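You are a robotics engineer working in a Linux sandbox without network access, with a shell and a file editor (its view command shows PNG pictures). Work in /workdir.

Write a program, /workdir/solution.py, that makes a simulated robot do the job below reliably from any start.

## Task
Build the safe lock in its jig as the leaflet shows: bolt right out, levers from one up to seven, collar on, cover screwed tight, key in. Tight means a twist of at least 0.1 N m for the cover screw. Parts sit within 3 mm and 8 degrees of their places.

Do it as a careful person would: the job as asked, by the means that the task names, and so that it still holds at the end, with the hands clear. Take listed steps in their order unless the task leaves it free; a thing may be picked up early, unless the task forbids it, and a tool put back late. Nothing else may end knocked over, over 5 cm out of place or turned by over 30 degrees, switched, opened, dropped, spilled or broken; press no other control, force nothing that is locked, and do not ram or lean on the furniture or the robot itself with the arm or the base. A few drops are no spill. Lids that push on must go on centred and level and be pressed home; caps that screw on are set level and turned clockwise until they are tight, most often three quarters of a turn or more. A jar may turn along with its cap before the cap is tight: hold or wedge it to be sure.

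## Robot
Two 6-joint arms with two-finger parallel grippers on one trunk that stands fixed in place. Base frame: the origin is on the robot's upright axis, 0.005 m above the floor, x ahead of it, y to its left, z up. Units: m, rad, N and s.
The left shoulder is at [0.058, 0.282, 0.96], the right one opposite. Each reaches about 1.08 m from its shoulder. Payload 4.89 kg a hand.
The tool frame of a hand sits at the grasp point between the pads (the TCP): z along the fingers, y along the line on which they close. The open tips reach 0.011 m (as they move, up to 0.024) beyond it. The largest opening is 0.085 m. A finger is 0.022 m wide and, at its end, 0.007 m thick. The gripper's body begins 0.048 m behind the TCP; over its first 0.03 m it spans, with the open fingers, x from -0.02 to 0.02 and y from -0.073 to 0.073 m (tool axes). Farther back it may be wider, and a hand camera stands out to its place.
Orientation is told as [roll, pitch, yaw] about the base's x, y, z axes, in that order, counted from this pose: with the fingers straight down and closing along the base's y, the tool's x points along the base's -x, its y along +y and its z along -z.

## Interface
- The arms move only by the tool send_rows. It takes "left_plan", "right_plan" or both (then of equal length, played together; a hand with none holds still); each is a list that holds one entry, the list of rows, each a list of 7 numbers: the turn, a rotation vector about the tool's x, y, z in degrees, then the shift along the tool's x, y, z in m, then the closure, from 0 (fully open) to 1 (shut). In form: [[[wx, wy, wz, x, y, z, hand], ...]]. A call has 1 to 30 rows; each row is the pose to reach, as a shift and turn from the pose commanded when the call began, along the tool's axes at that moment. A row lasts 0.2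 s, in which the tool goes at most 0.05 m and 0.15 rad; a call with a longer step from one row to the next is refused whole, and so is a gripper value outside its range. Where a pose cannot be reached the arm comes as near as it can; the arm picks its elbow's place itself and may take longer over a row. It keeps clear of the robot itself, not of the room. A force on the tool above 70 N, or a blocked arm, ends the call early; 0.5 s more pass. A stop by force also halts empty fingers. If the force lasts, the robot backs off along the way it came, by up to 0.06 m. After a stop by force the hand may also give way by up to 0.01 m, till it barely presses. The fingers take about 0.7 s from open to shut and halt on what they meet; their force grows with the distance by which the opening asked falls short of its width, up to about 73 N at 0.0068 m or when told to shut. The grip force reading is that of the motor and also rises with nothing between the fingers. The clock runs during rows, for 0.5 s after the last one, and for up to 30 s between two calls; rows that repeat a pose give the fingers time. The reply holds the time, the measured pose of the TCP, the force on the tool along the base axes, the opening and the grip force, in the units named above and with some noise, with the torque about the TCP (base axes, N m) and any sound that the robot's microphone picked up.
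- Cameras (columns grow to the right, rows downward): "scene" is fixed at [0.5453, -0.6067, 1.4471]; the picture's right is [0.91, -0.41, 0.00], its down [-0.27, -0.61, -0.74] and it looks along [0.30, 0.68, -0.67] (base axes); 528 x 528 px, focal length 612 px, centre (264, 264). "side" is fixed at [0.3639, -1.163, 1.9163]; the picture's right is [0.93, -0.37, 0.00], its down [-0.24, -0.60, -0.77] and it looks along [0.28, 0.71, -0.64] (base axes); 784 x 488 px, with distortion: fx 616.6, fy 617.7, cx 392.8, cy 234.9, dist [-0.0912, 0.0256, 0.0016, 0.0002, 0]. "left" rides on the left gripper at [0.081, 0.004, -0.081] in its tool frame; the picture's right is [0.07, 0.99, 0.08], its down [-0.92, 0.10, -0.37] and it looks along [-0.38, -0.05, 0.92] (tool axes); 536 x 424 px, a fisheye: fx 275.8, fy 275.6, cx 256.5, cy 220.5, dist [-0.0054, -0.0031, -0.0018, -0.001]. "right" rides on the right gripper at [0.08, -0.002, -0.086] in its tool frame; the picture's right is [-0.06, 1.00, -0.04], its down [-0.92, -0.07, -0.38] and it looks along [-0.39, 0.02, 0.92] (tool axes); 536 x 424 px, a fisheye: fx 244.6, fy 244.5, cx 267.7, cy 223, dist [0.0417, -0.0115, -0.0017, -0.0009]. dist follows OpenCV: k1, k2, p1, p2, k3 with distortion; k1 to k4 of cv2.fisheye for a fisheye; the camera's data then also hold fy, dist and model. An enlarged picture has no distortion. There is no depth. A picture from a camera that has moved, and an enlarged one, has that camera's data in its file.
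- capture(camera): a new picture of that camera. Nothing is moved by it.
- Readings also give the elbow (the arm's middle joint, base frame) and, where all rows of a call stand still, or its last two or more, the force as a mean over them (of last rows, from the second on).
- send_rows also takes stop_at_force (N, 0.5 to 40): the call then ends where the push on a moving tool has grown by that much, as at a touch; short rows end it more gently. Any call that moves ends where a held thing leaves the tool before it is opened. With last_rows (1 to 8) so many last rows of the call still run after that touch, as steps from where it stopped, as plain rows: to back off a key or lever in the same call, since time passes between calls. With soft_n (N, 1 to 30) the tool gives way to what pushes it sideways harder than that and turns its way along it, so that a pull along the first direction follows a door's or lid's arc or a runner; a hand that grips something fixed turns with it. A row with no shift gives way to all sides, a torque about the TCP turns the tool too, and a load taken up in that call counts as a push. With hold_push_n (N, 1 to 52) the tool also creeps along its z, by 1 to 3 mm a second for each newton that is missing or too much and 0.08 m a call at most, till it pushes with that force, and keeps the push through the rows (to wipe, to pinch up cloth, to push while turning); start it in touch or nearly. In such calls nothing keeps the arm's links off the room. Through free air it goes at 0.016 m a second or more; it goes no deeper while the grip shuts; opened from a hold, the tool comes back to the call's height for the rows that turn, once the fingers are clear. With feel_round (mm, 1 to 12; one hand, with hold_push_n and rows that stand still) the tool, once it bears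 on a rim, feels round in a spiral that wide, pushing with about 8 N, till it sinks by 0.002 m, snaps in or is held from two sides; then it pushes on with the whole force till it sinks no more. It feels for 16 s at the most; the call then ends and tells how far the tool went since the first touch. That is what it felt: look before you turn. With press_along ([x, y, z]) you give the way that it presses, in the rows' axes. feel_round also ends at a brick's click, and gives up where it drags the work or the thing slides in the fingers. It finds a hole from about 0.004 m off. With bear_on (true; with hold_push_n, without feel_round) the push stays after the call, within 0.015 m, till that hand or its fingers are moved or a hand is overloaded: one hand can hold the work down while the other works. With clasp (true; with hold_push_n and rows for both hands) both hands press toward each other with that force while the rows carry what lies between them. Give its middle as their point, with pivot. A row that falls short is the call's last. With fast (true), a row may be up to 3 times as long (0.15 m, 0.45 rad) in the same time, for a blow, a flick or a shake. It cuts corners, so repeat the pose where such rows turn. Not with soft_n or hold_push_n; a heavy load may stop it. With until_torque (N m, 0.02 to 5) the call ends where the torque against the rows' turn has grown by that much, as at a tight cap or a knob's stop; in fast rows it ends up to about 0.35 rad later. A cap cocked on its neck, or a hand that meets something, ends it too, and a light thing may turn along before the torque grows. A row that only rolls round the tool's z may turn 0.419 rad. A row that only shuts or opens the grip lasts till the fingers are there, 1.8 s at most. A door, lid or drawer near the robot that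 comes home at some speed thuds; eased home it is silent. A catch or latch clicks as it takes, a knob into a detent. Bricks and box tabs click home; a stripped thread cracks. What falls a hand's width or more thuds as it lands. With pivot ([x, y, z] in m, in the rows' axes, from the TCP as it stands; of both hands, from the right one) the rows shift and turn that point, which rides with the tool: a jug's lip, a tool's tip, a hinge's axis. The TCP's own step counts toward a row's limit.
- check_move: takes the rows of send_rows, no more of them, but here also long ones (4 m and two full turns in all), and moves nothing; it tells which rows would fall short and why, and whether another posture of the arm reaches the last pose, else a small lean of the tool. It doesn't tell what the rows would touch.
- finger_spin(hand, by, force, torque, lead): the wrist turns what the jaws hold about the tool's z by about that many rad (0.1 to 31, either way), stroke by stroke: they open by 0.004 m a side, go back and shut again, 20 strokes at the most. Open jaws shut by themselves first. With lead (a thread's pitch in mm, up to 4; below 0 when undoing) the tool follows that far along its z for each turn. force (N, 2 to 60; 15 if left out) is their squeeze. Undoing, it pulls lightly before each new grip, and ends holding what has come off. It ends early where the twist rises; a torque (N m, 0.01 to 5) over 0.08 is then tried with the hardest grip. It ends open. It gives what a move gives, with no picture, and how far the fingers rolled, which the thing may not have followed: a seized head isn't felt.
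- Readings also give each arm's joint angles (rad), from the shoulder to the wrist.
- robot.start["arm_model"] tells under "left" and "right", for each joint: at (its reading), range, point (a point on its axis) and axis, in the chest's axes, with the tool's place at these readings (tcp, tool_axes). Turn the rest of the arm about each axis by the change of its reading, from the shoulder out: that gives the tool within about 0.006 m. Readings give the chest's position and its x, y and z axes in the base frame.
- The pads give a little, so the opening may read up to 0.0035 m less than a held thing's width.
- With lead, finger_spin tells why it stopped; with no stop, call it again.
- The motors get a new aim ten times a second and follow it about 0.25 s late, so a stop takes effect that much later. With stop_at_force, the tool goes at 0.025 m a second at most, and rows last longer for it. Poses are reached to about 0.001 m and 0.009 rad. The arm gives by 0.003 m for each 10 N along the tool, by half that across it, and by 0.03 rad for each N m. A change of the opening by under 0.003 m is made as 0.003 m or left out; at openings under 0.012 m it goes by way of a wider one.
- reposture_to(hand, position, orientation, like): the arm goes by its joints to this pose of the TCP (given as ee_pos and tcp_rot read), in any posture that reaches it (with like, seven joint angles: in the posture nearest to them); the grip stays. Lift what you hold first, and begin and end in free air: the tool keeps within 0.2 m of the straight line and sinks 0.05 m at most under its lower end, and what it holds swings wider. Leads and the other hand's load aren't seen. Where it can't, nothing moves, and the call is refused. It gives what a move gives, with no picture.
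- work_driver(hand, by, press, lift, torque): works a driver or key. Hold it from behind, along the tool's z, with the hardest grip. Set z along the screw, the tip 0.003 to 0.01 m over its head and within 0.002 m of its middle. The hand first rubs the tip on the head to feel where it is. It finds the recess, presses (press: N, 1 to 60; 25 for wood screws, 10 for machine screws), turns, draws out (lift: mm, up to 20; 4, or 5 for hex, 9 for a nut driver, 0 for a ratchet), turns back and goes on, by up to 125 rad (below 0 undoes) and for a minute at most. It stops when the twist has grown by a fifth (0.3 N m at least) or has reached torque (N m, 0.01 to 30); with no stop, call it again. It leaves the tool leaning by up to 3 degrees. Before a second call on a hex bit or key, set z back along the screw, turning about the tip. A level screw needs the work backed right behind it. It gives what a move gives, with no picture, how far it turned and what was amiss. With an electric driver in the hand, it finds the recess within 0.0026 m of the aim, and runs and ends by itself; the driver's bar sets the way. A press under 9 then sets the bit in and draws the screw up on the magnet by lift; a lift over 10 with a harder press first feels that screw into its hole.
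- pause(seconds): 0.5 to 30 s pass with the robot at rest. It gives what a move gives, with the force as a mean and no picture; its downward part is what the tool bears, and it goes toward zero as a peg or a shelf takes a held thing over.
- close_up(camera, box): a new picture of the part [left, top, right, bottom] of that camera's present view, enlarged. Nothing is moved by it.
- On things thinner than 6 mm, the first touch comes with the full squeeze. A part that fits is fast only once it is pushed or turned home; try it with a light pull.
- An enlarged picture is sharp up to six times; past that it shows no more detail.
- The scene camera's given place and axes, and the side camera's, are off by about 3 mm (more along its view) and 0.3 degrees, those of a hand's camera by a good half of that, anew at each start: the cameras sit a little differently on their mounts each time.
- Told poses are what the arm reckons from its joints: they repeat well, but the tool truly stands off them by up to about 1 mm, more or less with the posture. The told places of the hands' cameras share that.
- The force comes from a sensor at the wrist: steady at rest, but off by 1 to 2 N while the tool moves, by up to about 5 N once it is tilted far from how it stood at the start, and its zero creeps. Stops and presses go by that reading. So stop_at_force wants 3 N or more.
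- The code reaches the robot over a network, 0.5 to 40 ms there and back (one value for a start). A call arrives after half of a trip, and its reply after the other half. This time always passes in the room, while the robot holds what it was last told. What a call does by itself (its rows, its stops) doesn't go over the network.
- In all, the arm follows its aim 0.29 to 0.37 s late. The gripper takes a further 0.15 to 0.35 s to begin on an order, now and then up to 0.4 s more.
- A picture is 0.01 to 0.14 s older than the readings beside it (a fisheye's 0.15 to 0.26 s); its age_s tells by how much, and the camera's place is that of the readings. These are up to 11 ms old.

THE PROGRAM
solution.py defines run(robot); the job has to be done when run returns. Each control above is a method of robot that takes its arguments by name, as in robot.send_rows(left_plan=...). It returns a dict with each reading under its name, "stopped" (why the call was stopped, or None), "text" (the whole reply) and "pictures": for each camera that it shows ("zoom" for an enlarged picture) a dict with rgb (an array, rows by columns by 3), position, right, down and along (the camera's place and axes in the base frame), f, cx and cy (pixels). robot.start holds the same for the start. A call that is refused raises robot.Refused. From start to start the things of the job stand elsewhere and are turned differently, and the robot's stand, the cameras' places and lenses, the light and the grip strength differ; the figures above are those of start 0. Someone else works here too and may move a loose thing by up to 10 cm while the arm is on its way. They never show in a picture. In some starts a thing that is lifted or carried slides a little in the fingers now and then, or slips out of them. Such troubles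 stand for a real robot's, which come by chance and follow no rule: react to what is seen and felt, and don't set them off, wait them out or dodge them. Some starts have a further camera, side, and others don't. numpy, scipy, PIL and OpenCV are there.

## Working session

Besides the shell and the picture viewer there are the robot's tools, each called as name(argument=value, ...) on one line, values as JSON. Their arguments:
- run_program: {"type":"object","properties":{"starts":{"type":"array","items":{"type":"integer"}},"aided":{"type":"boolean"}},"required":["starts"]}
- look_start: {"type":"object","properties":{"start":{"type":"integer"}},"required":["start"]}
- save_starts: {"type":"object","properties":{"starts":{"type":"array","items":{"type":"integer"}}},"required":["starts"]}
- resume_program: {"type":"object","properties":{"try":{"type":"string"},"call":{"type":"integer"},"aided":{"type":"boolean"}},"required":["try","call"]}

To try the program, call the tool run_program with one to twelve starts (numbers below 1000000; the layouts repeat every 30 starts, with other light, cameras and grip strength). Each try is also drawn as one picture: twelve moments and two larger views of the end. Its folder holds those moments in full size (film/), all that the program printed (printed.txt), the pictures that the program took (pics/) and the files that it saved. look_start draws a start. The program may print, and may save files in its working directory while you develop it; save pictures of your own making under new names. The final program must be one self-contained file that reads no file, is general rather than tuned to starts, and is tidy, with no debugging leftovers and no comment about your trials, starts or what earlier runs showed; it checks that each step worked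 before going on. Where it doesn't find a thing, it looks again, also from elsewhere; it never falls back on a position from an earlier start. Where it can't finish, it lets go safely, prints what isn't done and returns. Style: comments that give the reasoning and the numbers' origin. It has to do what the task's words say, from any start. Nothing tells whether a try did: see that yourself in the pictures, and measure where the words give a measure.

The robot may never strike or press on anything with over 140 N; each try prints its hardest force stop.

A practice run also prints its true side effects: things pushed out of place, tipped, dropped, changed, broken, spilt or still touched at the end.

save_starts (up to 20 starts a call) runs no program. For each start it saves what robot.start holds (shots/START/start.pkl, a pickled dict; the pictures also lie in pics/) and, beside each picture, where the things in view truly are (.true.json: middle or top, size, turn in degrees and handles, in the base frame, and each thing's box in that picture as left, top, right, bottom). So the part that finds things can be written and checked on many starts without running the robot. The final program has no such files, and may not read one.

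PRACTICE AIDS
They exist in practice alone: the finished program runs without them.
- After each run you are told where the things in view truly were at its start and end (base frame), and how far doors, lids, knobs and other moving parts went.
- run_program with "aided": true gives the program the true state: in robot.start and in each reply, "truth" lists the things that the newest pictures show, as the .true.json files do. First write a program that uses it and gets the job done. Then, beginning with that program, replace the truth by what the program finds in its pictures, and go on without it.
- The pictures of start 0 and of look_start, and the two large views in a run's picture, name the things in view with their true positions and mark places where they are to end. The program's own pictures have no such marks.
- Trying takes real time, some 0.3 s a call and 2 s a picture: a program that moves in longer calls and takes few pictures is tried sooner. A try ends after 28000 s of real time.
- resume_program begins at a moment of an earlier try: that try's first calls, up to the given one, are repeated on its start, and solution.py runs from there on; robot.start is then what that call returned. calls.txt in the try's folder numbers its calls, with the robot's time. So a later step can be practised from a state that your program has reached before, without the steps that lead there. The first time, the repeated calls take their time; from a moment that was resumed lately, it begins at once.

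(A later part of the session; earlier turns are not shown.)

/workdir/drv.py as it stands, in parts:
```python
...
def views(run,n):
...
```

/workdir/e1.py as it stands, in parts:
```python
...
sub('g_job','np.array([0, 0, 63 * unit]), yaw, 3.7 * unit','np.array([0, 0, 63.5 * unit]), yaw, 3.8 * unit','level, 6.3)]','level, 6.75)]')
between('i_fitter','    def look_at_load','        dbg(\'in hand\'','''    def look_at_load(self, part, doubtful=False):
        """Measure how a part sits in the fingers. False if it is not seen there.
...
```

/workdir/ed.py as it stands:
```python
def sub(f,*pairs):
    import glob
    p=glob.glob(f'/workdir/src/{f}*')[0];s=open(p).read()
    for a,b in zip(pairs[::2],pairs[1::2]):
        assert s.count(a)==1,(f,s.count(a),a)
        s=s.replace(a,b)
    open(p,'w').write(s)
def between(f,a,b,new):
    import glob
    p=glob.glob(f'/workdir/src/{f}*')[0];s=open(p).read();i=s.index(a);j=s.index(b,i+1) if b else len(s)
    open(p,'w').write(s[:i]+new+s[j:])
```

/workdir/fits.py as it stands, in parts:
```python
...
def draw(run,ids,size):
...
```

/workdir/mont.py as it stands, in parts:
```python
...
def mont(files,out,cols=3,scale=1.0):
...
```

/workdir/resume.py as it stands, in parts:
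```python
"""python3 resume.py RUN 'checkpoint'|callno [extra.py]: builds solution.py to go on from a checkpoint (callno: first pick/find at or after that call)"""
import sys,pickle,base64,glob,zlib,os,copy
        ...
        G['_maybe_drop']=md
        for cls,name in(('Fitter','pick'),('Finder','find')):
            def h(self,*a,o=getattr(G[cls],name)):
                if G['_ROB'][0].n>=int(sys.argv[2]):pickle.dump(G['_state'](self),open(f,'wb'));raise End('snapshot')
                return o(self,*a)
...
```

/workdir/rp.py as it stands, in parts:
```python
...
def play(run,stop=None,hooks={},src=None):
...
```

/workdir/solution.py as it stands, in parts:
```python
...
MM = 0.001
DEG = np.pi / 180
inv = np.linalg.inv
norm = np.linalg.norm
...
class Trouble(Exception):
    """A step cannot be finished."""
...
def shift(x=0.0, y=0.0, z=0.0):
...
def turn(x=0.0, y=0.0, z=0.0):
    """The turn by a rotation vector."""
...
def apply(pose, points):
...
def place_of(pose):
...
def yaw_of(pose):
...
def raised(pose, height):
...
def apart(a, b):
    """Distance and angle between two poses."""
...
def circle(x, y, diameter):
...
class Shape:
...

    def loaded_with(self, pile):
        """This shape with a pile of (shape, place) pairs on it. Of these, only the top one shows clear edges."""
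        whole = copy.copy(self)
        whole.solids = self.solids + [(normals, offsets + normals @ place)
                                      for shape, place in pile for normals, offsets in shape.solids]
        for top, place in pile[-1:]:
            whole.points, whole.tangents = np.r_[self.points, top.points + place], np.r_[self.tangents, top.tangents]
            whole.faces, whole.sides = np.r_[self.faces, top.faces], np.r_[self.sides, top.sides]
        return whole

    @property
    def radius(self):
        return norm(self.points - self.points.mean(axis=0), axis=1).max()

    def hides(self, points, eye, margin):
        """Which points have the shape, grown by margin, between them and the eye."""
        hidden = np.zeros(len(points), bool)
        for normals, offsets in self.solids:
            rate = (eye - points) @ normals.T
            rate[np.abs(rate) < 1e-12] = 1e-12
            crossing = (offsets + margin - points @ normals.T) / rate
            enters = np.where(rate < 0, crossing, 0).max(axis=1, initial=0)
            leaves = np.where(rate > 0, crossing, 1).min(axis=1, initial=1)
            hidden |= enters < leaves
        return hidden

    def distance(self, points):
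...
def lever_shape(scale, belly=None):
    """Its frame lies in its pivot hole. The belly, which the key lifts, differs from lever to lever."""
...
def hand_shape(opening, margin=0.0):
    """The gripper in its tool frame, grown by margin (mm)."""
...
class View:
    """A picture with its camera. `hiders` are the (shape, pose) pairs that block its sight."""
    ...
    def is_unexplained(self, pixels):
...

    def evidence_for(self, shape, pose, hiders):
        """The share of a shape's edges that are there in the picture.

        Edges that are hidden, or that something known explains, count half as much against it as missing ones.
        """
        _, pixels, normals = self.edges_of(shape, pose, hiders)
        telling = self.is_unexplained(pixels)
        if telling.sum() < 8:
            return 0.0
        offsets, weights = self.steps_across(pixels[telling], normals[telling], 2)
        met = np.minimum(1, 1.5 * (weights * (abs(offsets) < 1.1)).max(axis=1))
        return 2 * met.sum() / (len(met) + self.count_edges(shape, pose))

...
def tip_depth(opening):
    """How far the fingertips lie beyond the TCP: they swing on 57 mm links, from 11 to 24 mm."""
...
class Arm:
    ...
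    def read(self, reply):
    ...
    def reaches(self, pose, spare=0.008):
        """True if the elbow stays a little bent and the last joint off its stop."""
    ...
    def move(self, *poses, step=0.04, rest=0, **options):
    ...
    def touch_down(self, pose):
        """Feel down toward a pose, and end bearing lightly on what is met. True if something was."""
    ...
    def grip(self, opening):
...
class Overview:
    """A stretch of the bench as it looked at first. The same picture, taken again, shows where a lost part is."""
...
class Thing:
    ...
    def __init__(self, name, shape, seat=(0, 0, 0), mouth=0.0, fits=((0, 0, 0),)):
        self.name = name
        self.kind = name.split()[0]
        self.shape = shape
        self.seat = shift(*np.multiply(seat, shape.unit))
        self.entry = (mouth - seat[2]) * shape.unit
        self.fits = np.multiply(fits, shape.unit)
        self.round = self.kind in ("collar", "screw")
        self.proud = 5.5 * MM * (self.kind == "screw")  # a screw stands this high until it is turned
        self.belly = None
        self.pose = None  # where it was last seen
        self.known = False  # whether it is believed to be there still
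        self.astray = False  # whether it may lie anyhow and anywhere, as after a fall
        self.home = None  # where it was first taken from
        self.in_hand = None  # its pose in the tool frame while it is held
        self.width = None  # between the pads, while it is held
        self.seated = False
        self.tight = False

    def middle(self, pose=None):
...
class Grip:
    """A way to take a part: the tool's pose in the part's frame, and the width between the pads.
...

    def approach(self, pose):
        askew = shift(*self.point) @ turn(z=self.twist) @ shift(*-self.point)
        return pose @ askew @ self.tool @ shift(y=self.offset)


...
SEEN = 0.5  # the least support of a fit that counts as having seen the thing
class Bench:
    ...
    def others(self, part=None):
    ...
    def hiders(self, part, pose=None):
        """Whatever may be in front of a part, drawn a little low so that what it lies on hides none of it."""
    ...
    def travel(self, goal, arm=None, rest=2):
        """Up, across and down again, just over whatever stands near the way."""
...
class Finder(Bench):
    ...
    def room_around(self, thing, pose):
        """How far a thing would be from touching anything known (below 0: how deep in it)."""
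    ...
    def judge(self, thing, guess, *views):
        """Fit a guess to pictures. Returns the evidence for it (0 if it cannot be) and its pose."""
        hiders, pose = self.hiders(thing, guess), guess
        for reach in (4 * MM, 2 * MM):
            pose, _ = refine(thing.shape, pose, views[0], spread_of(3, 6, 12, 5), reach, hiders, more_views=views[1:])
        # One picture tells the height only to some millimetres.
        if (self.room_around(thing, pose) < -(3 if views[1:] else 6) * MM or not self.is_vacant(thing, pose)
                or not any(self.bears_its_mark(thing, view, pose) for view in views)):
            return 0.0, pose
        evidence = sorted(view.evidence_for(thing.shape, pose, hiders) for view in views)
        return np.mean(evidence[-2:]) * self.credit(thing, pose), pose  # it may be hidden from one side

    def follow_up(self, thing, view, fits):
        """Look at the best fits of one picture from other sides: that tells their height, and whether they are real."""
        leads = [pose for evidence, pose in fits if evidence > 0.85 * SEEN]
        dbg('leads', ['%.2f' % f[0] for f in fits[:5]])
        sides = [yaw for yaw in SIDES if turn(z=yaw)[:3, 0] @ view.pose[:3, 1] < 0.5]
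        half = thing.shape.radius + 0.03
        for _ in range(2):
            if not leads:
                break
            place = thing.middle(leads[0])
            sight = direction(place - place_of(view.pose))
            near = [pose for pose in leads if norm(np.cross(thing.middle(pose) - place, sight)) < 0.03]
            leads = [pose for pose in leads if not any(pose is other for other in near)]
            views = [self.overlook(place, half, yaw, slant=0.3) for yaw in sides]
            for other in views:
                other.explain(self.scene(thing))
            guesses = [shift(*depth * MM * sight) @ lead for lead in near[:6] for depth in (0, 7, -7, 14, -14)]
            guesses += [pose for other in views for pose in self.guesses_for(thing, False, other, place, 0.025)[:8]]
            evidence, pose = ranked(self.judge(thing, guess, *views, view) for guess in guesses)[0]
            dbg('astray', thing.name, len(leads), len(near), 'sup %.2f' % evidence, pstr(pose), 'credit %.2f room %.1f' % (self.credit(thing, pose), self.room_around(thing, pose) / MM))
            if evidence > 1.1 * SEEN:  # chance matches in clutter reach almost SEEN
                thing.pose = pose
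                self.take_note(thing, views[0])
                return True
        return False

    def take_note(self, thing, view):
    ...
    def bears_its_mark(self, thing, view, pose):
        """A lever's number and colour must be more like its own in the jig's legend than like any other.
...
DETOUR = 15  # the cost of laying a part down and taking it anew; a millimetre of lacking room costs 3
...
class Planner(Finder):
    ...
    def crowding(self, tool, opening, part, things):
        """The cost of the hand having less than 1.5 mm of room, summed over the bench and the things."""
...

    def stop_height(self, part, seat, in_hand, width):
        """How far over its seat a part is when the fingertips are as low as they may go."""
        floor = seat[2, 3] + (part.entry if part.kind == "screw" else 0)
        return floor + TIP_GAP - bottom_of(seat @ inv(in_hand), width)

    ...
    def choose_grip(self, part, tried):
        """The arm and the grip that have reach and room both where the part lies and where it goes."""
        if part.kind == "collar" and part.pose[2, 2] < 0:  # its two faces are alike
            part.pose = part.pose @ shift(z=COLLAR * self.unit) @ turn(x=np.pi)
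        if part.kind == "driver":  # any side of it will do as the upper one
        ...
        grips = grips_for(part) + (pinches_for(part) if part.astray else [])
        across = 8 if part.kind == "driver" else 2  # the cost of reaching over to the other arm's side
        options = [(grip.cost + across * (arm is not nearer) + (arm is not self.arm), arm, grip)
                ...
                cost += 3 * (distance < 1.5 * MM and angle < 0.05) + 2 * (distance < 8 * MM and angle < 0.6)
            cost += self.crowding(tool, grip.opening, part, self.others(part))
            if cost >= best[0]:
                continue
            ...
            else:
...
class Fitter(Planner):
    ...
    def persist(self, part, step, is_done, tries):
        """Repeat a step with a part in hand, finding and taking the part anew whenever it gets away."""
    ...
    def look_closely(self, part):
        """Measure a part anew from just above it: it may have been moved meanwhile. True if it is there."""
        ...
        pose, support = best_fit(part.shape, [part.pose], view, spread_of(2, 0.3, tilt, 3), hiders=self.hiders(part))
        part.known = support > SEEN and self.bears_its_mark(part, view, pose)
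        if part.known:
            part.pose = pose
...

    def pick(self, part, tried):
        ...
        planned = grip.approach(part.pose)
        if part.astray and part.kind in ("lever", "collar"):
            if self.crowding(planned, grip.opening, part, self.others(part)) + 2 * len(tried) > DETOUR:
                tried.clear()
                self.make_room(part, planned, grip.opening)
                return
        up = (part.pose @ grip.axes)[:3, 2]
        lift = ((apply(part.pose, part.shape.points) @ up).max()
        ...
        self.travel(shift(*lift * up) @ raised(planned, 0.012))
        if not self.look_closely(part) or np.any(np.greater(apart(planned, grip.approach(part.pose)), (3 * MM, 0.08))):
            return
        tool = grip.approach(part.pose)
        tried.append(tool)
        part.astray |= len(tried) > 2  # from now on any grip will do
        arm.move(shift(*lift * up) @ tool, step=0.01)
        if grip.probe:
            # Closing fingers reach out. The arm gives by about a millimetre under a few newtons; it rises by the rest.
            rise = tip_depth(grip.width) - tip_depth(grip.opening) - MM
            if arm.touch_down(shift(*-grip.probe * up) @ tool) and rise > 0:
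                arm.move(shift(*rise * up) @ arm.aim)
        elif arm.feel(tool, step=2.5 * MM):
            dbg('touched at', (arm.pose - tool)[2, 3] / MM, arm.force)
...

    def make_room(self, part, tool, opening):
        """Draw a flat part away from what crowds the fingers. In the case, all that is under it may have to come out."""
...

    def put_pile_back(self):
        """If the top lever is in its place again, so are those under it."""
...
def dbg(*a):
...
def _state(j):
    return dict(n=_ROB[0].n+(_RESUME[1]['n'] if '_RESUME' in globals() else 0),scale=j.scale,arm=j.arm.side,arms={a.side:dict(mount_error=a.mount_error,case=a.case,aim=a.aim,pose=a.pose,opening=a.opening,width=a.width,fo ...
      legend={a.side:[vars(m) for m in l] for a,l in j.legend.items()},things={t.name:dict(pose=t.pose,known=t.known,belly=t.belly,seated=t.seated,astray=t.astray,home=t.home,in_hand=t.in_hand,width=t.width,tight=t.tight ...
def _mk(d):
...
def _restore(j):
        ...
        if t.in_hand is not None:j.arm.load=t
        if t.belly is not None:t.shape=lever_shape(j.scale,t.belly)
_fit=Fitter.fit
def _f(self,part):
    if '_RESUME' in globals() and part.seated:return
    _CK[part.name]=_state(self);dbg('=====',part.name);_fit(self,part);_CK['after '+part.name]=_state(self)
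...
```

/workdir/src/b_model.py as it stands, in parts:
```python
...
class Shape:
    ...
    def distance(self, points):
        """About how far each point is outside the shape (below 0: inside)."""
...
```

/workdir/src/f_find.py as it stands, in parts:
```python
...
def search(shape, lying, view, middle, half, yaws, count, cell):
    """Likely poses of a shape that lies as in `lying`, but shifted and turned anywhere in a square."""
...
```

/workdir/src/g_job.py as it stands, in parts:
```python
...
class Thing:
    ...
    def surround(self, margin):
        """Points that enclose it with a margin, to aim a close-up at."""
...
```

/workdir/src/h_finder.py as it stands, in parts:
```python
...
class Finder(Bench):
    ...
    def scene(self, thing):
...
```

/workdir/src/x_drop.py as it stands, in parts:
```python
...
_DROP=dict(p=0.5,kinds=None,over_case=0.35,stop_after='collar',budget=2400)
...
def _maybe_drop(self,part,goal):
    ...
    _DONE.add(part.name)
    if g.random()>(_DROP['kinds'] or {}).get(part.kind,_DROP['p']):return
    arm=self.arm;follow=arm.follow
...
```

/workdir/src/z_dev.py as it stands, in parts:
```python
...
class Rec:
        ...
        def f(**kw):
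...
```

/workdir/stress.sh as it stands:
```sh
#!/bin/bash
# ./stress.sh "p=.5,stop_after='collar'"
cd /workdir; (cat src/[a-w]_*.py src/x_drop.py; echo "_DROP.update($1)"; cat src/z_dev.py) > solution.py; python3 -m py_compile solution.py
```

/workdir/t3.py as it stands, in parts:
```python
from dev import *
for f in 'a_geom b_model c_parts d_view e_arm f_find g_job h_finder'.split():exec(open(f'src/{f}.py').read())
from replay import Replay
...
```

View /workdir/v/f.png

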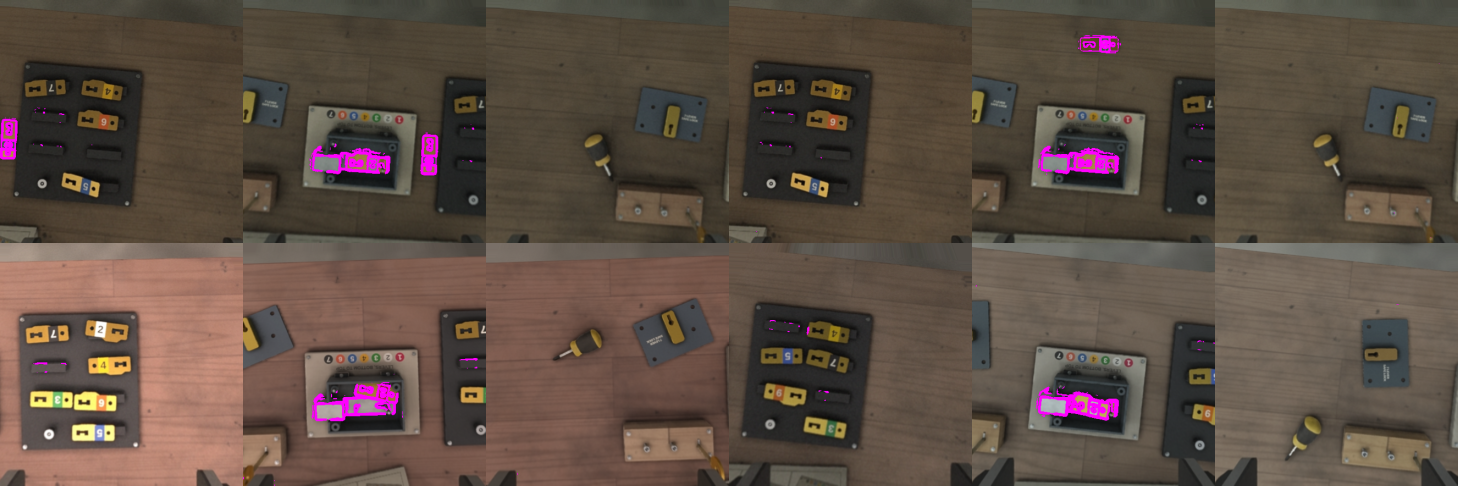

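```bash
cd /workdir && python3 - <<'E'
from ed import *
between('b_model','    def loaded_with(','    @property\n    def radius','''    def loaded_with(self, pile):
        """This shape with a loose pile of (shape, pose) pairs on it. Of these, only the top one shows clear edges."""
        whole = copy.copy(self)
        for shape, pose in pile:
            whole.solids = whole.solids + [(normals @ pose[:3, :3].T, offsets - normals @ place_of(inv(pose)))
                                           for normals, offsets in shape.solids]
            whole.points, whole.tangents = np.r_[self.points, apply(pose, shape.points)], np.r_[self.tangents, shape.tangents]
            whole.faces, whole.sides = np.r_[self.faces, shape.faces], np.r_[self.sides, shape.sides]
            whole.exactness = 0.35 * MM
        return whole

''')
sub('d_view','''    def evidence_for(self, shape, pose, hiders):
        """The share of a shape's edges that are there in the picture.

        Edges that are hidden, or that something known explains, count half as much against it as missing ones.
        """''','''    def evidence_for(self, shape, pose, hiders, flush=False):
        """The share of a shape's edges that are there in the picture.

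        Edges that are hidden count half as much against it as missing ones. So do those that
        something known explains, unless the shape lies flush on that.
        """''','''        telling = self.is_unexplained(pixels)
''','''        telling = self.is_unexplained(pixels) | flush
''')
sub('h_finder','''        evidence = sorted(view.evidence_for(thing.shape, pose, hiders) for view in views)
''','''        flush = thing.kind == "lever" and np.all(np.less(apart(pose, self.jig.pose @ thing.seat), (3 * MM, 0.1)))
        evidence = sorted(view.evidence_for(thing.shape, pose, hiders, flush) for view in views)
''')
sub('g_job','''    def approach(self, pose):
        askew = shift(*self.point) @ turn(z=self.twist) @ shift(*-self.point)
        return pose @ askew @ self.tool @ shift(y=self.offset)
''','''    @property
    def stretch(self):
        """How much farther the fingers reach out as they close."""
        return tip_depth(self.width) - tip_depth(self.opening)

    def approach(self, pose):
        askew = shift(*self.point) @ turn(z=self.twist) @ shift(*-self.point)
        return pose @ askew @ self.tool @ shift(y=self.offset)
''','''        self.round = self.kind in ("collar", "screw")
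''','''        self.round = self.kind in ("collar", "screw")
        self.flat = self.kind in ("collar", "lever")
''')
sub('i_fitter','''            # Closing fingers reach out. The arm gives by about a millimetre under a few newtons; it rises by the rest.
            rise = tip_depth(grip.width) - tip_depth(grip.opening) - MM
            if arm.touch_down(shift(*-grip.probe * up) @ tool) and rise > 0:
                arm.move(shift(*rise * up) @ arm.aim)
''','''            # As the fingers stretch, the arm gives by about a millimetre under a few newtons; it rises by the rest.
            if arm.touch_down(shift(*-grip.probe * up) @ tool) and grip.stretch > MM:
                arm.move(shift(*(grip.stretch - MM) * up) @ arm.aim)
''','''            cost += self.crowding(tool, grip.opening, part, self.others(part))
''','''            cost += self.crowding_at(part, grip, part.pose)
''','''    def stop_height(''','''    def crowding_at(self, part, grip, pose):
        return self.crowding(grip.approach(pose) @ shift(z=grip.stretch), grip.opening, part, self.others(part))

    def is_in_case(self, part):
        return np.all(abs(apply(inv(self.jig.pose), part.middle())[:2]) < (60 * self.unit, 40 * self.unit))

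    def stop_height(''','''        across = 8 if''','''        if self.is_in_case(part):  # there the fingers would jam it, if they had to move it
            grips = [grip for grip in grips if not (grip.offset or grip.twist)]
        across = 8 if''','''        if part.astray and part.kind in ("lever", "collar"):
            if self.crowding(planned, grip.opening, part, self.others(part)) + 2 * len(tried) > DETOUR:
                tried.clear()
                self.make_room(part, planned, grip.opening)
                return
''','''        if part.astray and part.flat:
            misses = sum(apart(tool, planned)[0] < 0.05 for tool in tried)
            if self.crowding_at(part, grip, part.pose) + 2.5 * misses > (4.5 if self.is_in_case(part) else DETOUR):
                tried.clear()
                self.make_room(part, grip)
                return
''','''        if not self.look_closely(part) or np.any(np.greater(apart(planned, grip.approach(part.pose)), (3 * MM, 0.08))):
            return
        tool = grip.approach(part.pose)
        tried.append(tool)
''','''        tried.append(planned)
        if not self.look_closely(part) or np.any(np.greater(apart(planned, grip.approach(part.pose)), (3 * MM, 0.08))):
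            return
        tool = grip.approach(part.pose)
''','''part.known = support > SEEN and self.bears_its_mark(part, view, pose)
''','''part.known = support > SEEN and (part.astray or self.bears_its_mark(part, view, pose))
''')
between('i_fitter','    def make_room(','    def put_pile_back','''    def make_room(self, part, grip):
        """Get a flat part out of a tight corner. If that is in the case, the case is emptied first."""
        if not self.is_in_case(part):
            room = min(0, self.room_around(part, part.pose)) - MM
            steps = [step for length in (0.012, 0.022, 0.032) for step in circle(0, 0, 2 * length)[::2]
                     if all(self.room_around(part, shift(*share * step) @ part.pose) > room for share in (0.3, 0.6, 1))]
            self.drag(part, min(steps, default=(0, 0), key=lambda step: sum(
                self.crowding_at(part, grip, shift(*share * step) @ part.pose) for share in (0.7, 1))))
        elif self.bolt.seated:
            self.take_pile_out()
        else:  # lengthwise from between the post and the bosses, then across to the middle
            x, y = (6 * MM, 0) - apply(inv(self.jig.pose), part.middle())[:2]
            self.drag(part, x * self.jig.pose[:2, 0], self.jig.pose[:2, :2] @ (x, y))
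        part.known = False

    def drag(self, part, *steps):
        """Slide a flat part along with the shut fingertips on its face: rubber holds it better than what it lies on."""
        arm, face = self.arm, part.middle() + (0, 0, 2 * MM)
        presses = [Grip(face + aside, yaw, 0.0, 0.0, pitch * DEG, cost=norm(aside) / MM / 3)
                   for aside in [np.zeros(3), *np.c_[circle(0, 0, 0.012)[::4], np.zeros(8)]]
                   for yaw in yaw_of(self.jig.pose) + np.arange(0, 360, 90) * DEG for pitch in (0, 15, -15, 30, -30)]
        options = [(press.cost + self.crowding(press.tool, 0, part, self.others(part)), press.tool) for press in presses
                   if all(arm.reaches(way @ press.tool) for way in (shift(), shift(z=0.05), shift(*steps[-1])))]
        if not options:
            raise Trouble(f"the {part.name} is out of reach")
        tool = min(options, key=first_of)[1]
        arm.opening = 0.0
        self.travel(raised(tool, 0.035), rest=0)
        arm.touch_down(raised(tool, -0.015))
        dbg('NOTE drag', '%.1f' % min(options, key=first_of)[0], (arm.pose - tool)[2, 3] / MM, np.array(steps) / MM)
        if arm.pose[2, 3] < tool[2, 3] + 0.008:
            pressed = raised(arm.aim, -1.5 * MM)
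            arm.move(pressed, *(shift(*step) @ pressed for step in steps), step=2 * MM, hold_push_n=7.0, stop_at_force=20.0)
            part.pose = shift(*steps[-1]) @ part.pose
        arm.move(raised(arm.aim, 0.04), step=0.008)

    def take_pile_out(self):
        """Lift the bolt out by its head, like a tray with the levers on it, and lay it on the bench."""
        bolt = self.bolt
        self.pile = [lever for lever in self.levers if lever.seated]
        dbg('NOTE pile out')
        bolt.shape = bolt.shape.loaded_with([(lever.shape, inv(bolt.pose) @ lever.pose) for lever in self.pile])
        for lever in self.pile:
            lever.known = lever.seated = False
        bolt.astray = False
        if not self.persist(bolt, self.set_down, lambda: bolt.in_hand is None and not self.is_in_case(bolt), 8):
            raise Trouble("the bolt would not come out again")
        self.look_closely(bolt)

''')
s=open('resume.py').read()
s=s.replace("(('Fitter','pick'),('Finder','find'))","(('Fitter','pick'),('Finder','find_lost'))")
open('resume.py','w').write(s)
sub('z_dev',"      legend={a.side","      laid={t.name:p for t,(s,p) in zip(j.parts,j.laid_out)},ov=[(o.arm.side,o.spot,o.first.lens,o.first.hiders[0][1]) for o in j.overviews],\n      legend={a.side",
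"""        if t.belly is not None:t.shape=lever_shape(j.scale,t.belly)
""","""        if t.belly is not None:t.shape=lever_shape(j.scale,t.belly)
    j.laid_out=[(t.shape,s['laid'][t.name]) for t in j.parts]
    j.overviews=[Overview(getattr(j,a),sp,View(l,getattr(j,a).mount_error,[(hand_shape(.085,1.),h)])) for a,sp,l,h in s['ov']]
""")
s=open('resume.py').read()
s=s.replace("pickle.dump(G['_state'](self),open(f,'wb'))","pickle.dump(dict(G['_state'](self),laid={t.name:p for t,(s,p) in zip(self.parts,self.laid_out)},ov=[(o.arm.side,o.spot,o.first.lens,o.first.hiders[0][1]) for o in self.overviews]),open(f,'wb'))")
open('resume.py','w').write(s)
sub('h_finder','self.take_note(thing, views[0])','self.take_note(thing, views[-1])')
E
./stress.sh "p=0,kinds=dict(lever=.4),over_case=1,stop_after='lever 7',budget=1500"; python3 - <<'E'
import os;os.chdir('/workdir')
from rp import *
G=play('032_start33',src='/workdir/solution.py');print('\n'.join(l[:200] for l in G['_LOG'][-8:]))
E
```

```text
End('replay diverges at call 101: send_rows')
[98 184s] astray lever 1 0 2 sup 0.85 (850.6 61.4 760.0 y-101.7 t4.5) credit 1.00 room 0.4
[98 184s]   fit#33 _t sup 0.87 (850.6 61.4 760.0 y-101.7 t4.5) moved 0.0mm 0.0deg
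[98 184s] NOTE astray lever 1 True 5.0s err [ 0.7 -0.4  0.5] yaw -102/-102 tilt 4/5
[98 184s] grip lever 1 left cost 36.4 {'point': array([30.95, -1.65, -6.49]), 'yaw': 3.142, 'width': 0.029, 'pitch': 0.279, 'roll': 0.175, 'opening': 0.035, 'cost': 4.328}
[99 197s] NOTE pile out
[99 197s] grip bolt right cost -0.2 {'point': array([111.03,   0.  ,   3.  ]), 'width': 0.028, 'opening': 0.038, 'cost': -1.25}
[100 202s] "/workdir/solution.py", line 1102, in travel
    stopped = arm.move(*ends, goal, step=0.03 if arm.load else 0.045, rest=rest)
  File "/workdir/solution.py", line 686, in move
    return sel
[100 202s] END scale 1.0315593172419093
```

```bash
cd /workdir && python3 - <<'E'
from ed import *
sub('i_fitter','''            self.drag(part, min(steps, default=(0, 0), key=lambda step: sum(
                self.crowding_at(part, grip, shift(*share * step) @ part.pose) for share in (0.7, 1))))
''','''            halo = np.array([point for point in part.surround(0.018) if point[2] > part.middle()[2]])
            self.drag(part, min(steps, default=(0, 0), key=lambda step: sum(
                np.sum(shape.distance(apply(inv(place) @ shift(*step), halo)) < 0) for shape, place in self.scene(part))))
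''','def make_room(self, part, grip)','def make_room(self, part)','self.make_room(part, grip)','self.make_room(part)',
'''    def crowding_at(self, part, grip, pose):
        return self.crowding(grip.approach(pose)''','''    def crowding_at(self, part, grip):
        return self.crowding(grip.approach(part.pose)''','cost += self.crowding_at(part, grip, part.pose)','cost += self.crowding_at(part, grip)','if self.crowding_at(part, grip, part.pose)','if self.crowding_at(part, grip)')
sub('x_drop',"    if g.random()>(_DROP['kinds'] or {}).get(part.kind,_DROP['p']):return","    K=_DROP['kinds'] or {}\n    if g.random()>K.get(part.name,K.get(part.kind,_DROP['p'])):return")
E
./stress.sh "p=0,kinds={'lever':.5,'lever 1':.1,'lever 2':.2,'lever 3':.3},over_case=1,stop_after='lever 7',budget=1700"
```

```text
(no output)
```

run_program(starts=[1,9,33,35,44,46], aided=true)

```text
start 1: the program ran to its end; ended at 1375 s after 657 calls; force stops 0; side effects: none; picture: runs/033_start1/film.png
truly, at the start (base frame, m): red marked lever middle [0.861, 0.138, 0.754], turned -95.0 degrees; white marked lever middle [0.804, 0.142, 0.754], turned -97.0 degrees; green marked lever middle [0.874, 0.225, 0.754], turned -96.0 degrees; yellow marked lever middle [0.761, 0.238, 0.754], turned -99.0 degrees; blue marked lever middle [0.924, 0.201, 0.753], turned -99.0 degrees; orange marked lever middle [0.813, 0.231, 0.754], turned -97.0 degrees; black marked lever middle [0.758, 0.141, 0.754], turned -85.0 degrees; lever collar middle [0.921, 0.137, 0.755], turned -95.0 degrees; lock bolt middle [0.641, -0.224, 0.746], turned -103.0 degrees; lock cover middle [0.752, -0.252, 0.742], turned 79.0 degrees; safe key middle [0.916, -0.231, 0.784], turned -95.0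 degrees; cover screw middle [0.907, -0.274, 0.762], turned -95.0 degrees; cover screw middle [0.904, -0.317, 0.762], turned -95.0 degrees
truly, at the end (base frame, m): red marked lever middle [0.858, -0.044, 0.754], turned -95.0 degrees; white marked lever middle [0.856, -0.043, 0.756], turned -96.0 degrees; green marked lever middle [0.859, -0.044, 0.759], turned -94.0 degrees; yellow marked lever middle [0.857, -0.044, 0.761], turned -94.0 degrees; blue marked lever middle [0.859, -0.044, 0.763], turned -93.0 degrees; orange marked lever middle [0.857, -0.044, 0.766], turned -95.0 degrees; black marked lever middle [0.859, -0.044, 0.768], turned -94.0 degrees; lever collar middle [0.921, 0.137, 0.755], turned -95.0 degrees; lock bolt middle [0.857, -0.066, 0.762], turned -95.0 degrees; lock cover middle [0.752, -0.252, 0.742], turned 79.0 degrees; safe key middle [0.916, -0.231, 0.784], turned -95.0 degrees; cover screw middle [0.907, -0.274, 0.762], turned -95.0 degrees; cover screw middle [0.904, -0.317, 0.762], turned -95.0 degrees; leaflet middle [1.092, -0.091, 0.866], turned -93.0 degrees; stubby screwdriver middle [0.829, -0.375, 0.751], turned 25.0 degrees
RuntimeError('practice stop')

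start 9: the program ran to its end; ended at 336 s after 193 calls; force stops 0; side effects: none; picture: runs/033_start9/film.png
truly, at the start (base frame, m): red marked lever middle [0.717, 0.149, 0.754], turned -102.0 degrees; white marked lever middle [0.82, 0.223, 0.754], turned -87.0 degrees; green marked lever middle [0.824, 0.138, 0.754], turned -87.0 degrees; yellow marked lever middle [0.705, 0.232, 0.754], turned -87.0 degrees; blue marked lever middle [0.874, 0.241, 0.754], turned -87.0 degrees; orange marked lever middle [0.767, 0.23, 0.754], turned -81.0 degrees; black marked lever middle [0.768, 0.143, 0.754], turned -88.0 degrees; lever collar middle [0.88, 0.142, 0.754], turned -87.0 degrees; lock bolt middle [0.662, -0.333, 0.746], turned 155.0 degrees; lock cover middle [0.827, -0.321, 0.742], turned 41.0 degrees; safe key middle [0.924, -0.224, 0.784], turned -87.0 degrees; cover screw middle [0.923, -0.267, 0.762], turned -87.0 degrees; cover screw middle [0.926, -0.31, 0.762], turned -87.0 degrees; stubby screwdriver middle [0.72, -0.438, 0.75], turned 29.0 degrees
truly, at the end (base frame, m): red marked lever middle [0.842, -0.046, 0.754], turned -86.0 degrees; white marked lever middle [0.841, -0.046, 0.756], turned -86.0 degrees; green marked lever middle [0.843, -0.047, 0.758], turned -86.0 degrees; yellow marked lever middle [0.841, -0.047, 0.761], turned -89.0 degrees; blue marked lever middle [0.843, -0.046, 0.763], turned -87.0 degrees; orange marked lever middle [0.842, -0.046, 0.765], turned -87.0 degrees; black marked lever middle [0.843, -0.046, 0.768], turned -87.0 degrees; lever collar middle [0.88, 0.142, 0.754], turned -87.0 degrees; lock bolt middle [0.845, -0.071, 0.761], turned -87.0 degrees; lock cover middle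 [0.827, -0.321, 0.742], turned 41.0 degrees; safe key middle [0.924, -0.224, 0.784], turned -87.0 degrees; cover screw middle [0.923, -0.267, 0.762], turned -87.0 degrees; cover screw middle [0.926, -0.31, 0.762], turned -87.0 degrees; stubby screwdriver middle [0.72, -0.438, 0.75], turned 29.0 degrees; leaflet middle [1.141, -0.114, 0.871], turned -80.0 degrees
RuntimeError('practice stop')

start 33: the program ran to its end; ended at 1304 s after 325 calls; force stops 0; side effects: none; picture: runs/033_start33/film.png
truly, at the start (base frame, m): red marked lever middle [0.797, 0.21, 0.76], turned -88.0 degrees; white marked lever middle [0.736, 0.31, 0.76], turned 83.0 degrees; green marked lever middle [0.852, 0.216, 0.76], turned -91.0 degrees; yellow marked lever middle [0.795, 0.316, 0.76], turned 93.0 degrees; blue marked lever middle [0.909, 0.288, 0.76], turned -90.0 degrees; orange marked lever middle [0.855, 0.291, 0.76], turned -91.0 degrees; black marked lever middle [0.739, 0.208, 0.76], turned -86.0 degrees; lever collar middle [0.911, 0.213, 0.761], turned -88.0 degrees; lock bolt middle [0.664, -0.215, 0.753], turned -82.0 degrees; lock cover middle [0.757, -0.185, 0.749], turned -67.0 degrees; safe key middle [0.945, -0.151, 0.792], turned -88.0 degrees; cover screw middle [0.943, -0.196, 0.77], turned -88.0 degrees; cover screw middle [0.944, -0.241, 0.77], turned -88.0 degrees; stubby screwdriver middle [0.783, -0.359, 0.758], turned -63.0 degrees
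truly, at the end (base frame, m): red marked lever middle [0.869, 0.027, 0.761], turned -88.0 degrees; white marked lever middle [0.867, 0.027, 0.764], turned -88.0 degrees; green marked lever middle [0.87, 0.027, 0.766], turned -88.0 degrees; yellow marked lever middle [0.867, 0.027, 0.769], turned -89.0 degrees; blue marked lever middle [0.881, 0.041, 0.779], turned -75.0 degrees; orange marked lever middle [0.855, 0.291, 0.76], turned -91.0 degrees; black marked lever middle [0.739, 0.208, 0.76], turned -86.0 degrees; lever collar middle [0.911, 0.213, 0.761], turned -88.0 degrees; lock bolt middle [0.871, 0.0, 0.769], turned -88.0 degrees; lock cover middle [0.757, -0.185, 0.749], turned -67.0 degrees; safe key middle [0.945, -0.151, 0.792], turned -88.0 degrees; cover screw middle [0.943, -0.196, 0.77], turned -88.0 degrees; cover screw middle [0.944, -0.241, 0.77], turned -88.0 degrees; stubby screwdriver middle [0.783, -0.359, 0.758], turned -63.0 degrees
Stopped: not found: lever 5.
Not done: lever 5 is not in place; lever 6 is not in place; lever 7 is not in place; collar is not in place; cover is not in place; screw 1 is not in place; screw 2 is not in place; key is not in place; screw 1 is not tight; screw 2 is not tight.

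start 35: the program ran to its end; ended at 439 s after 238 calls; force stops 0; side effects: none; picture: runs/033_start35/film.png
truly, at the start (base frame, m): red marked lever middle [0.869, 0.086, 0.754], turned -74.0 degrees; white marked lever middle [0.924, 0.174, 0.754], turned -100.0 degrees; green marked lever middle [0.917, 0.095, 0.754], turned -86.0 degrees; yellow marked lever middle [0.817, 0.196, 0.754], turned -95.0 degrees; blue marked lever middle [0.817, 0.113, 0.754], turned -102.0 degrees; orange marked lever middle [0.872, 0.191, 0.754], turned -95.0 degrees; black marked lever middle [0.978, 0.161, 0.754], turned -107.0 degrees; lever collar middle [0.977, 0.08, 0.754], turned -95.0 degrees; lock bolt middle [0.718, -0.306, 0.746], turned -133.0 degrees; lock cover middle [0.865, -0.319, 0.742], turned 74.0 degrees; safe key middle [0.967, -0.288, 0.783], turned -95.0 degrees; cover screw middle [0.959, -0.33, 0.762], turned -95.0 degrees; cover screw middle [0.955, -0.372, 0.762], turned -95.0 degrees
truly, at the end (base frame, m): red marked lever middle [0.911, -0.1, 0.754], turned -95.0 degrees; white marked lever middle [0.911, -0.1, 0.756], turned -94.0 degrees; green marked lever middle [0.913, -0.1, 0.758], turned -95.0 degrees; yellow marked lever middle [0.911, -0.1, 0.761], turned -95.0 degrees; blue marked lever middle [0.912, -0.101, 0.763], turned -95.0 degrees; orange marked lever middle [0.911, -0.1, 0.765], turned -95.0 degrees; black marked lever middle [0.912, -0.1, 0.768], turned -95.0 degrees; lever collar middle [0.977, 0.08, 0.754], turned -95.0 degrees; lock bolt middle [0.911, -0.126, 0.761], turned -95.0 degrees; lock cover middle [0.865, -0.319, 0.742], turned 74.0 degrees; safe key middle [0.967, -0.288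, 0.783], turned -95.0 degrees; cover screw middle [0.959, -0.33, 0.762], turned -95.0 degrees; cover screw middle [0.955, -0.372, 0.762], turned -95.0 degrees; leaflet middle [1.179, -0.202, 0.859], turned -100.0 degrees; stubby screwdriver middle [0.913, -0.512, 0.75], turned -79.0 degrees
RuntimeError('practice stop')

start 44: the program ran to its end; ended at 722 s after 369 calls; force stops 0; side effects: none; picture: runs/033_start44/film.png
truly, at the start (base frame, m): red marked lever middle [0.905, 0.23, 0.757], turned 84.0 degrees; white marked lever middle [0.853, 0.24, 0.757], turned -91.0 degrees; green marked lever middle [0.728, 0.158, 0.757], turned -91.0 degrees; yellow marked lever middle [0.739, 0.264, 0.757], turned -97.0 degrees; blue marked lever middle [0.84, 0.14, 0.757], turned -99.0 degrees; orange marked lever middle [0.794, 0.258, 0.757], turned -97.0 degrees; black marked lever middle [0.782, 0.185, 0.757], turned 92.0 degrees; lever collar middle [0.896, 0.145, 0.758], turned -97.0 degrees; lock bolt middle [0.676, -0.282, 0.749], turned 153.0 degrees; lock cover middle [0.67, -0.133, 0.745], turned 98.0 degrees; safe key middle [0.878, -0.223, 0.786], turned -97.0 degrees; cover screw middle [0.869, -0.265, 0.765], turned -97.0 degrees; cover screw middle [0.865, -0.307, 0.765], turned -97.0 degrees; stubby screwdriver middle [0.837, -0.407, 0.753], turned 45.0 degrees
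truly, at the end (base frame, m): red marked lever middle [0.827, -0.034, 0.757], turned -97.0 degrees; white marked lever middle [0.825, -0.034, 0.759], turned -97.0 degrees; green marked lever middle [0.828, -0.035, 0.761], turned -97.0 degrees; yellow marked lever middle [0.826, -0.034, 0.764], turned -97.0 degrees; blue marked lever middle [0.828, -0.034, 0.766], turned -96.0 degrees; orange marked lever middle [0.826, -0.034, 0.768], turned -96.0 degrees; black marked lever middle [0.827, -0.034, 0.771], turned -96.0 degrees; lever collar middle [0.896, 0.145, 0.758], turned -97.0 degrees; lock bolt middle [0.825, -0.059, 0.764], turned -97.0 degrees; lock cover middle [0.67, -0.133, 0.745], turned 98.0 degrees; safe key middle [0.878, -0.223, 0.786], turned -97.0 degrees; cover screw middle [0.869, -0.265, 0.765], turned -97.0 degrees; cover screw middle [0.865, -0.307, 0.765], turned -97.0 degrees; leaflet middle [1.112, -0.069, 0.875], turned -81.0 degrees; stubby screwdriver middle [0.837, -0.407, 0.753], turned 45.0 degrees
RuntimeError('practice stop')

start 46: the program ran to its end; ended at 443 s after 245 calls; force stops 0; side effects: none; picture: runs/033_start46/film.png
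truly, at the start (base frame, m): red marked lever middle [0.817, 0.238, 0.762], turned -87.0 degrees; white marked lever middle [0.87, 0.229, 0.762], turned -82.0 degrees; green marked lever middle [0.757, 0.253, 0.762], turned 85.0 degrees; yellow marked lever middle [0.753, 0.151, 0.762], turned -91.0 degrees; blue marked lever middle [0.808, 0.161, 0.762], turned -100.0 degrees; orange marked lever middle [0.859, 0.149, 0.762], turned 87.0 degrees; black marked lever middle [0.919, 0.224, 0.762], turned -103.0 degrees; lever collar middle [0.918, 0.139, 0.763], turned -95.0 degrees; lock bolt middle [0.651, -0.33, 0.755], turned -3.0 degrees; lock cover middle [0.713, -0.213, 0.75], turned -70.0 degrees; safe key middle [0.911, -0.228, 0.794], turned -95.0 degrees; cover screw middle [0.904, -0.272, 0.771], turned -95.0 degrees; cover screw middle [0.9, -0.316, 0.771], turned -95.0 degrees; stubby screwdriver middle [0.75, -0.434, 0.759], turned 25.0 degrees
truly, at the end (base frame, m): red marked lever middle [0.854, -0.042, 0.763], turned -95.0 degrees; white marked lever middle [0.852, -0.042, 0.765], turned -95.0 degrees; green marked lever middle [0.856, -0.042, 0.767], turned -95.0 degrees; yellow marked lever middle [0.854, -0.041, 0.77], turned -95.0 degrees; blue marked lever middle [0.855, -0.042, 0.772], turned -95.0 degrees; orange marked lever middle [0.854, -0.041, 0.775], turned -95.0 degrees; black marked lever middle [0.856, -0.042, 0.777], turned -94.0 degrees; lever collar middle [0.918, 0.139, 0.763], turned -95.0 degrees; lock bolt middle [0.854, -0.069, 0.771], turned -95.0 degrees; lock cover middle [0.713, -0.213, 0.75], turned -70.0 degrees; safe key middle [0.911, -0.228, 0.794], turned -95.0 degrees; cover screw middle [0.904, -0.272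, 0.771], turned -95.0 degrees; cover screw middle [0.9, -0.316, 0.771], turned -95.0 degrees; stubby screwdriver middle [0.75, -0.434, 0.759], turned 25.0 degrees; leaflet middle [1.125, -0.204, 0.868], turned -73.0 degrees
RuntimeError('practice stop')
```

```bash
cd /workdir; python3 sv.py '033*' | cut -c1-700; grep -E "leads|\] astray" runs/033_start33/log.txt | head -8 | cut -c1-140;  python3 - <<'E'
from fits import *
import re
n=int(re.search(r'\[(\d+)[^\n]*NOTE blots',''.join([l for l in open('runs/033_start33/log.txt') if 'NOTE blots' in l][-1:]))[1]);ims=[]
for k in range(n+1,n+40):
    try:ims+=draw('033_start33',['c%d'%k],400)
    except KeyError:pass
mont(ims[:3],'v/f.png',3)
E
```

```text
## 033_start1
 98 SLIP: b1342,1231,36 e.98 FOUND@119(0mm t179/180) pinchl8 handover-lever OK 
 173 DROP lever 4: b864,42 e.86 FOUND@193(1mm t15/16) gripl16 pile-out gripr-0 set-down b1475,474,52 e.92 FOUND@228(0mm t0/0) gripl29 drag-0.8 b2202,533,53 e.91 FOUND@254(1mm t1/0) gripr7 set-down gripr0 check_seat#77=.49 unseated-bolt b4325,366,222 e.57 FOUND@308(5mm t178/0) pinchl38 handover-bolt at_load#83=.41 set-down b3934,1741,368,215 e.64 FOUND@345(2mm t4/0) gripr-1 missed-seat missed-seat missed-seat missed-seat missed-seat OK 
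 410 unseated-lever OK b1706,466,394,163,76 e.99 FOUND@431(0mm t1/0) b466,384,174,41 e.93 FOUND@468(0mm t1/0) 
 497 DROP lever 5: b112,33 e.88 FOUND@517(1mm t0/0) gripl1 
 526 SLIP: b1083,859,101 e.93 FOUND@547(0mm t1/0) pinchl28 no-hold pinchl28 no-hold pinchl28 set-down b1622,93 e.91 FOUND@592(0mm t0/0) gripr6 OK 
 620 DROP lever 7: b498,181 e.74 FOUND@640(1mm t7/7) gripl8 OK 
 [657 1375s] END scale 
## 033_start33
at_load#33=.49 
 86 missed-seat missed-seat OK 
 121 DROP lever 2: b993 e.72 FOUND@141(1mm t18/18) gripl9 OK 
 201 DROP lever 5: b298 none none none none e.74 FOUND@233(1mm t43/43) pinchl9 closely#72=.00 b339 none none none none none none none none e.40 none none none none none none none none none none none none none 
 [325 1304s] END scale 
## 033_start35
at_load#46=.28 
 113 DROP lever 3: b333,49 e.72 FOUND@133(0mm t27/27) gripr2 OK 
 158 DROP lever 4: b156,53 e.61 FOUND@178(1mm t17/17) gripr1 OK at_load#83=.26 
 [238 438s] END scale 0
## 033_start44
at_load#26=.47 
 151 DROP lever 6: b e.92 FOUND@171(1mm t1/0) gripl2 
 182 DROP lever 7: b449 e.90 FOUND@202(0mm t42/42) gripl31 pile-out gripr-0 set-down b1407,104,70,49,46 e.88 FOUND@237(0mm t1/0) gripl32 drag-0.0 b1807,186,79,56,55,54 e.94 FOUND@264(0mm t0/0) gripr9 
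 271 SLIP: no-hold gripr8 set-down gripr0 OK b1206,758,33 e.93 FOUND@322(1mm t2/0) 
 329 SLIP: 
 330 SLIP: b1114,756,46 e.93 FOUND@351(0mm t3/0) gripl11 OK 
 [369 722s] END scale 0
## 033_start46
 116 DROP lever 3: b347,218,37,33 e.73 FOUND@136(0mm t0/0) gripr10 OK 
 210 DROP lever 7: b346,75 e.74 FOUND@230(0mm t13/14) gripl2 OK 
 [245 443s] END scale 1
## 033_start9
 125 DROP lever 4: b64 e.87 FOUND@145(0mm t1/0) gripl1 OK 
 [193 336s] END scale 0
[134 234s] leads ['0.84', '0.84', '0.84', '0.30', '0.28']
[141 252s] astray lever 2 0 3 sup 0.72 (855.1 70.4 782.3 y-96.5 t17.7) credit 1.00 room 0.6
[214 379s] leads ['0.22', '0.00', '0.00', '0.00', '0.00']
[214 379s] leads ['0.00', '0.00', '0.00', '0.00', '0.00']
[217 406s] leads ['0.00', '0.00', '0.00', '0.00', '0.00']
[217 406s] leads ['0.00', '0.00', '0.00', '0.00', '0.00']
[220 438s] leads ['0.00', '0.00', '0.00', '0.00', '0.00']
[220 438s] leads ['0.00', '0.00', '0.00', '0.00', '0.00']
```

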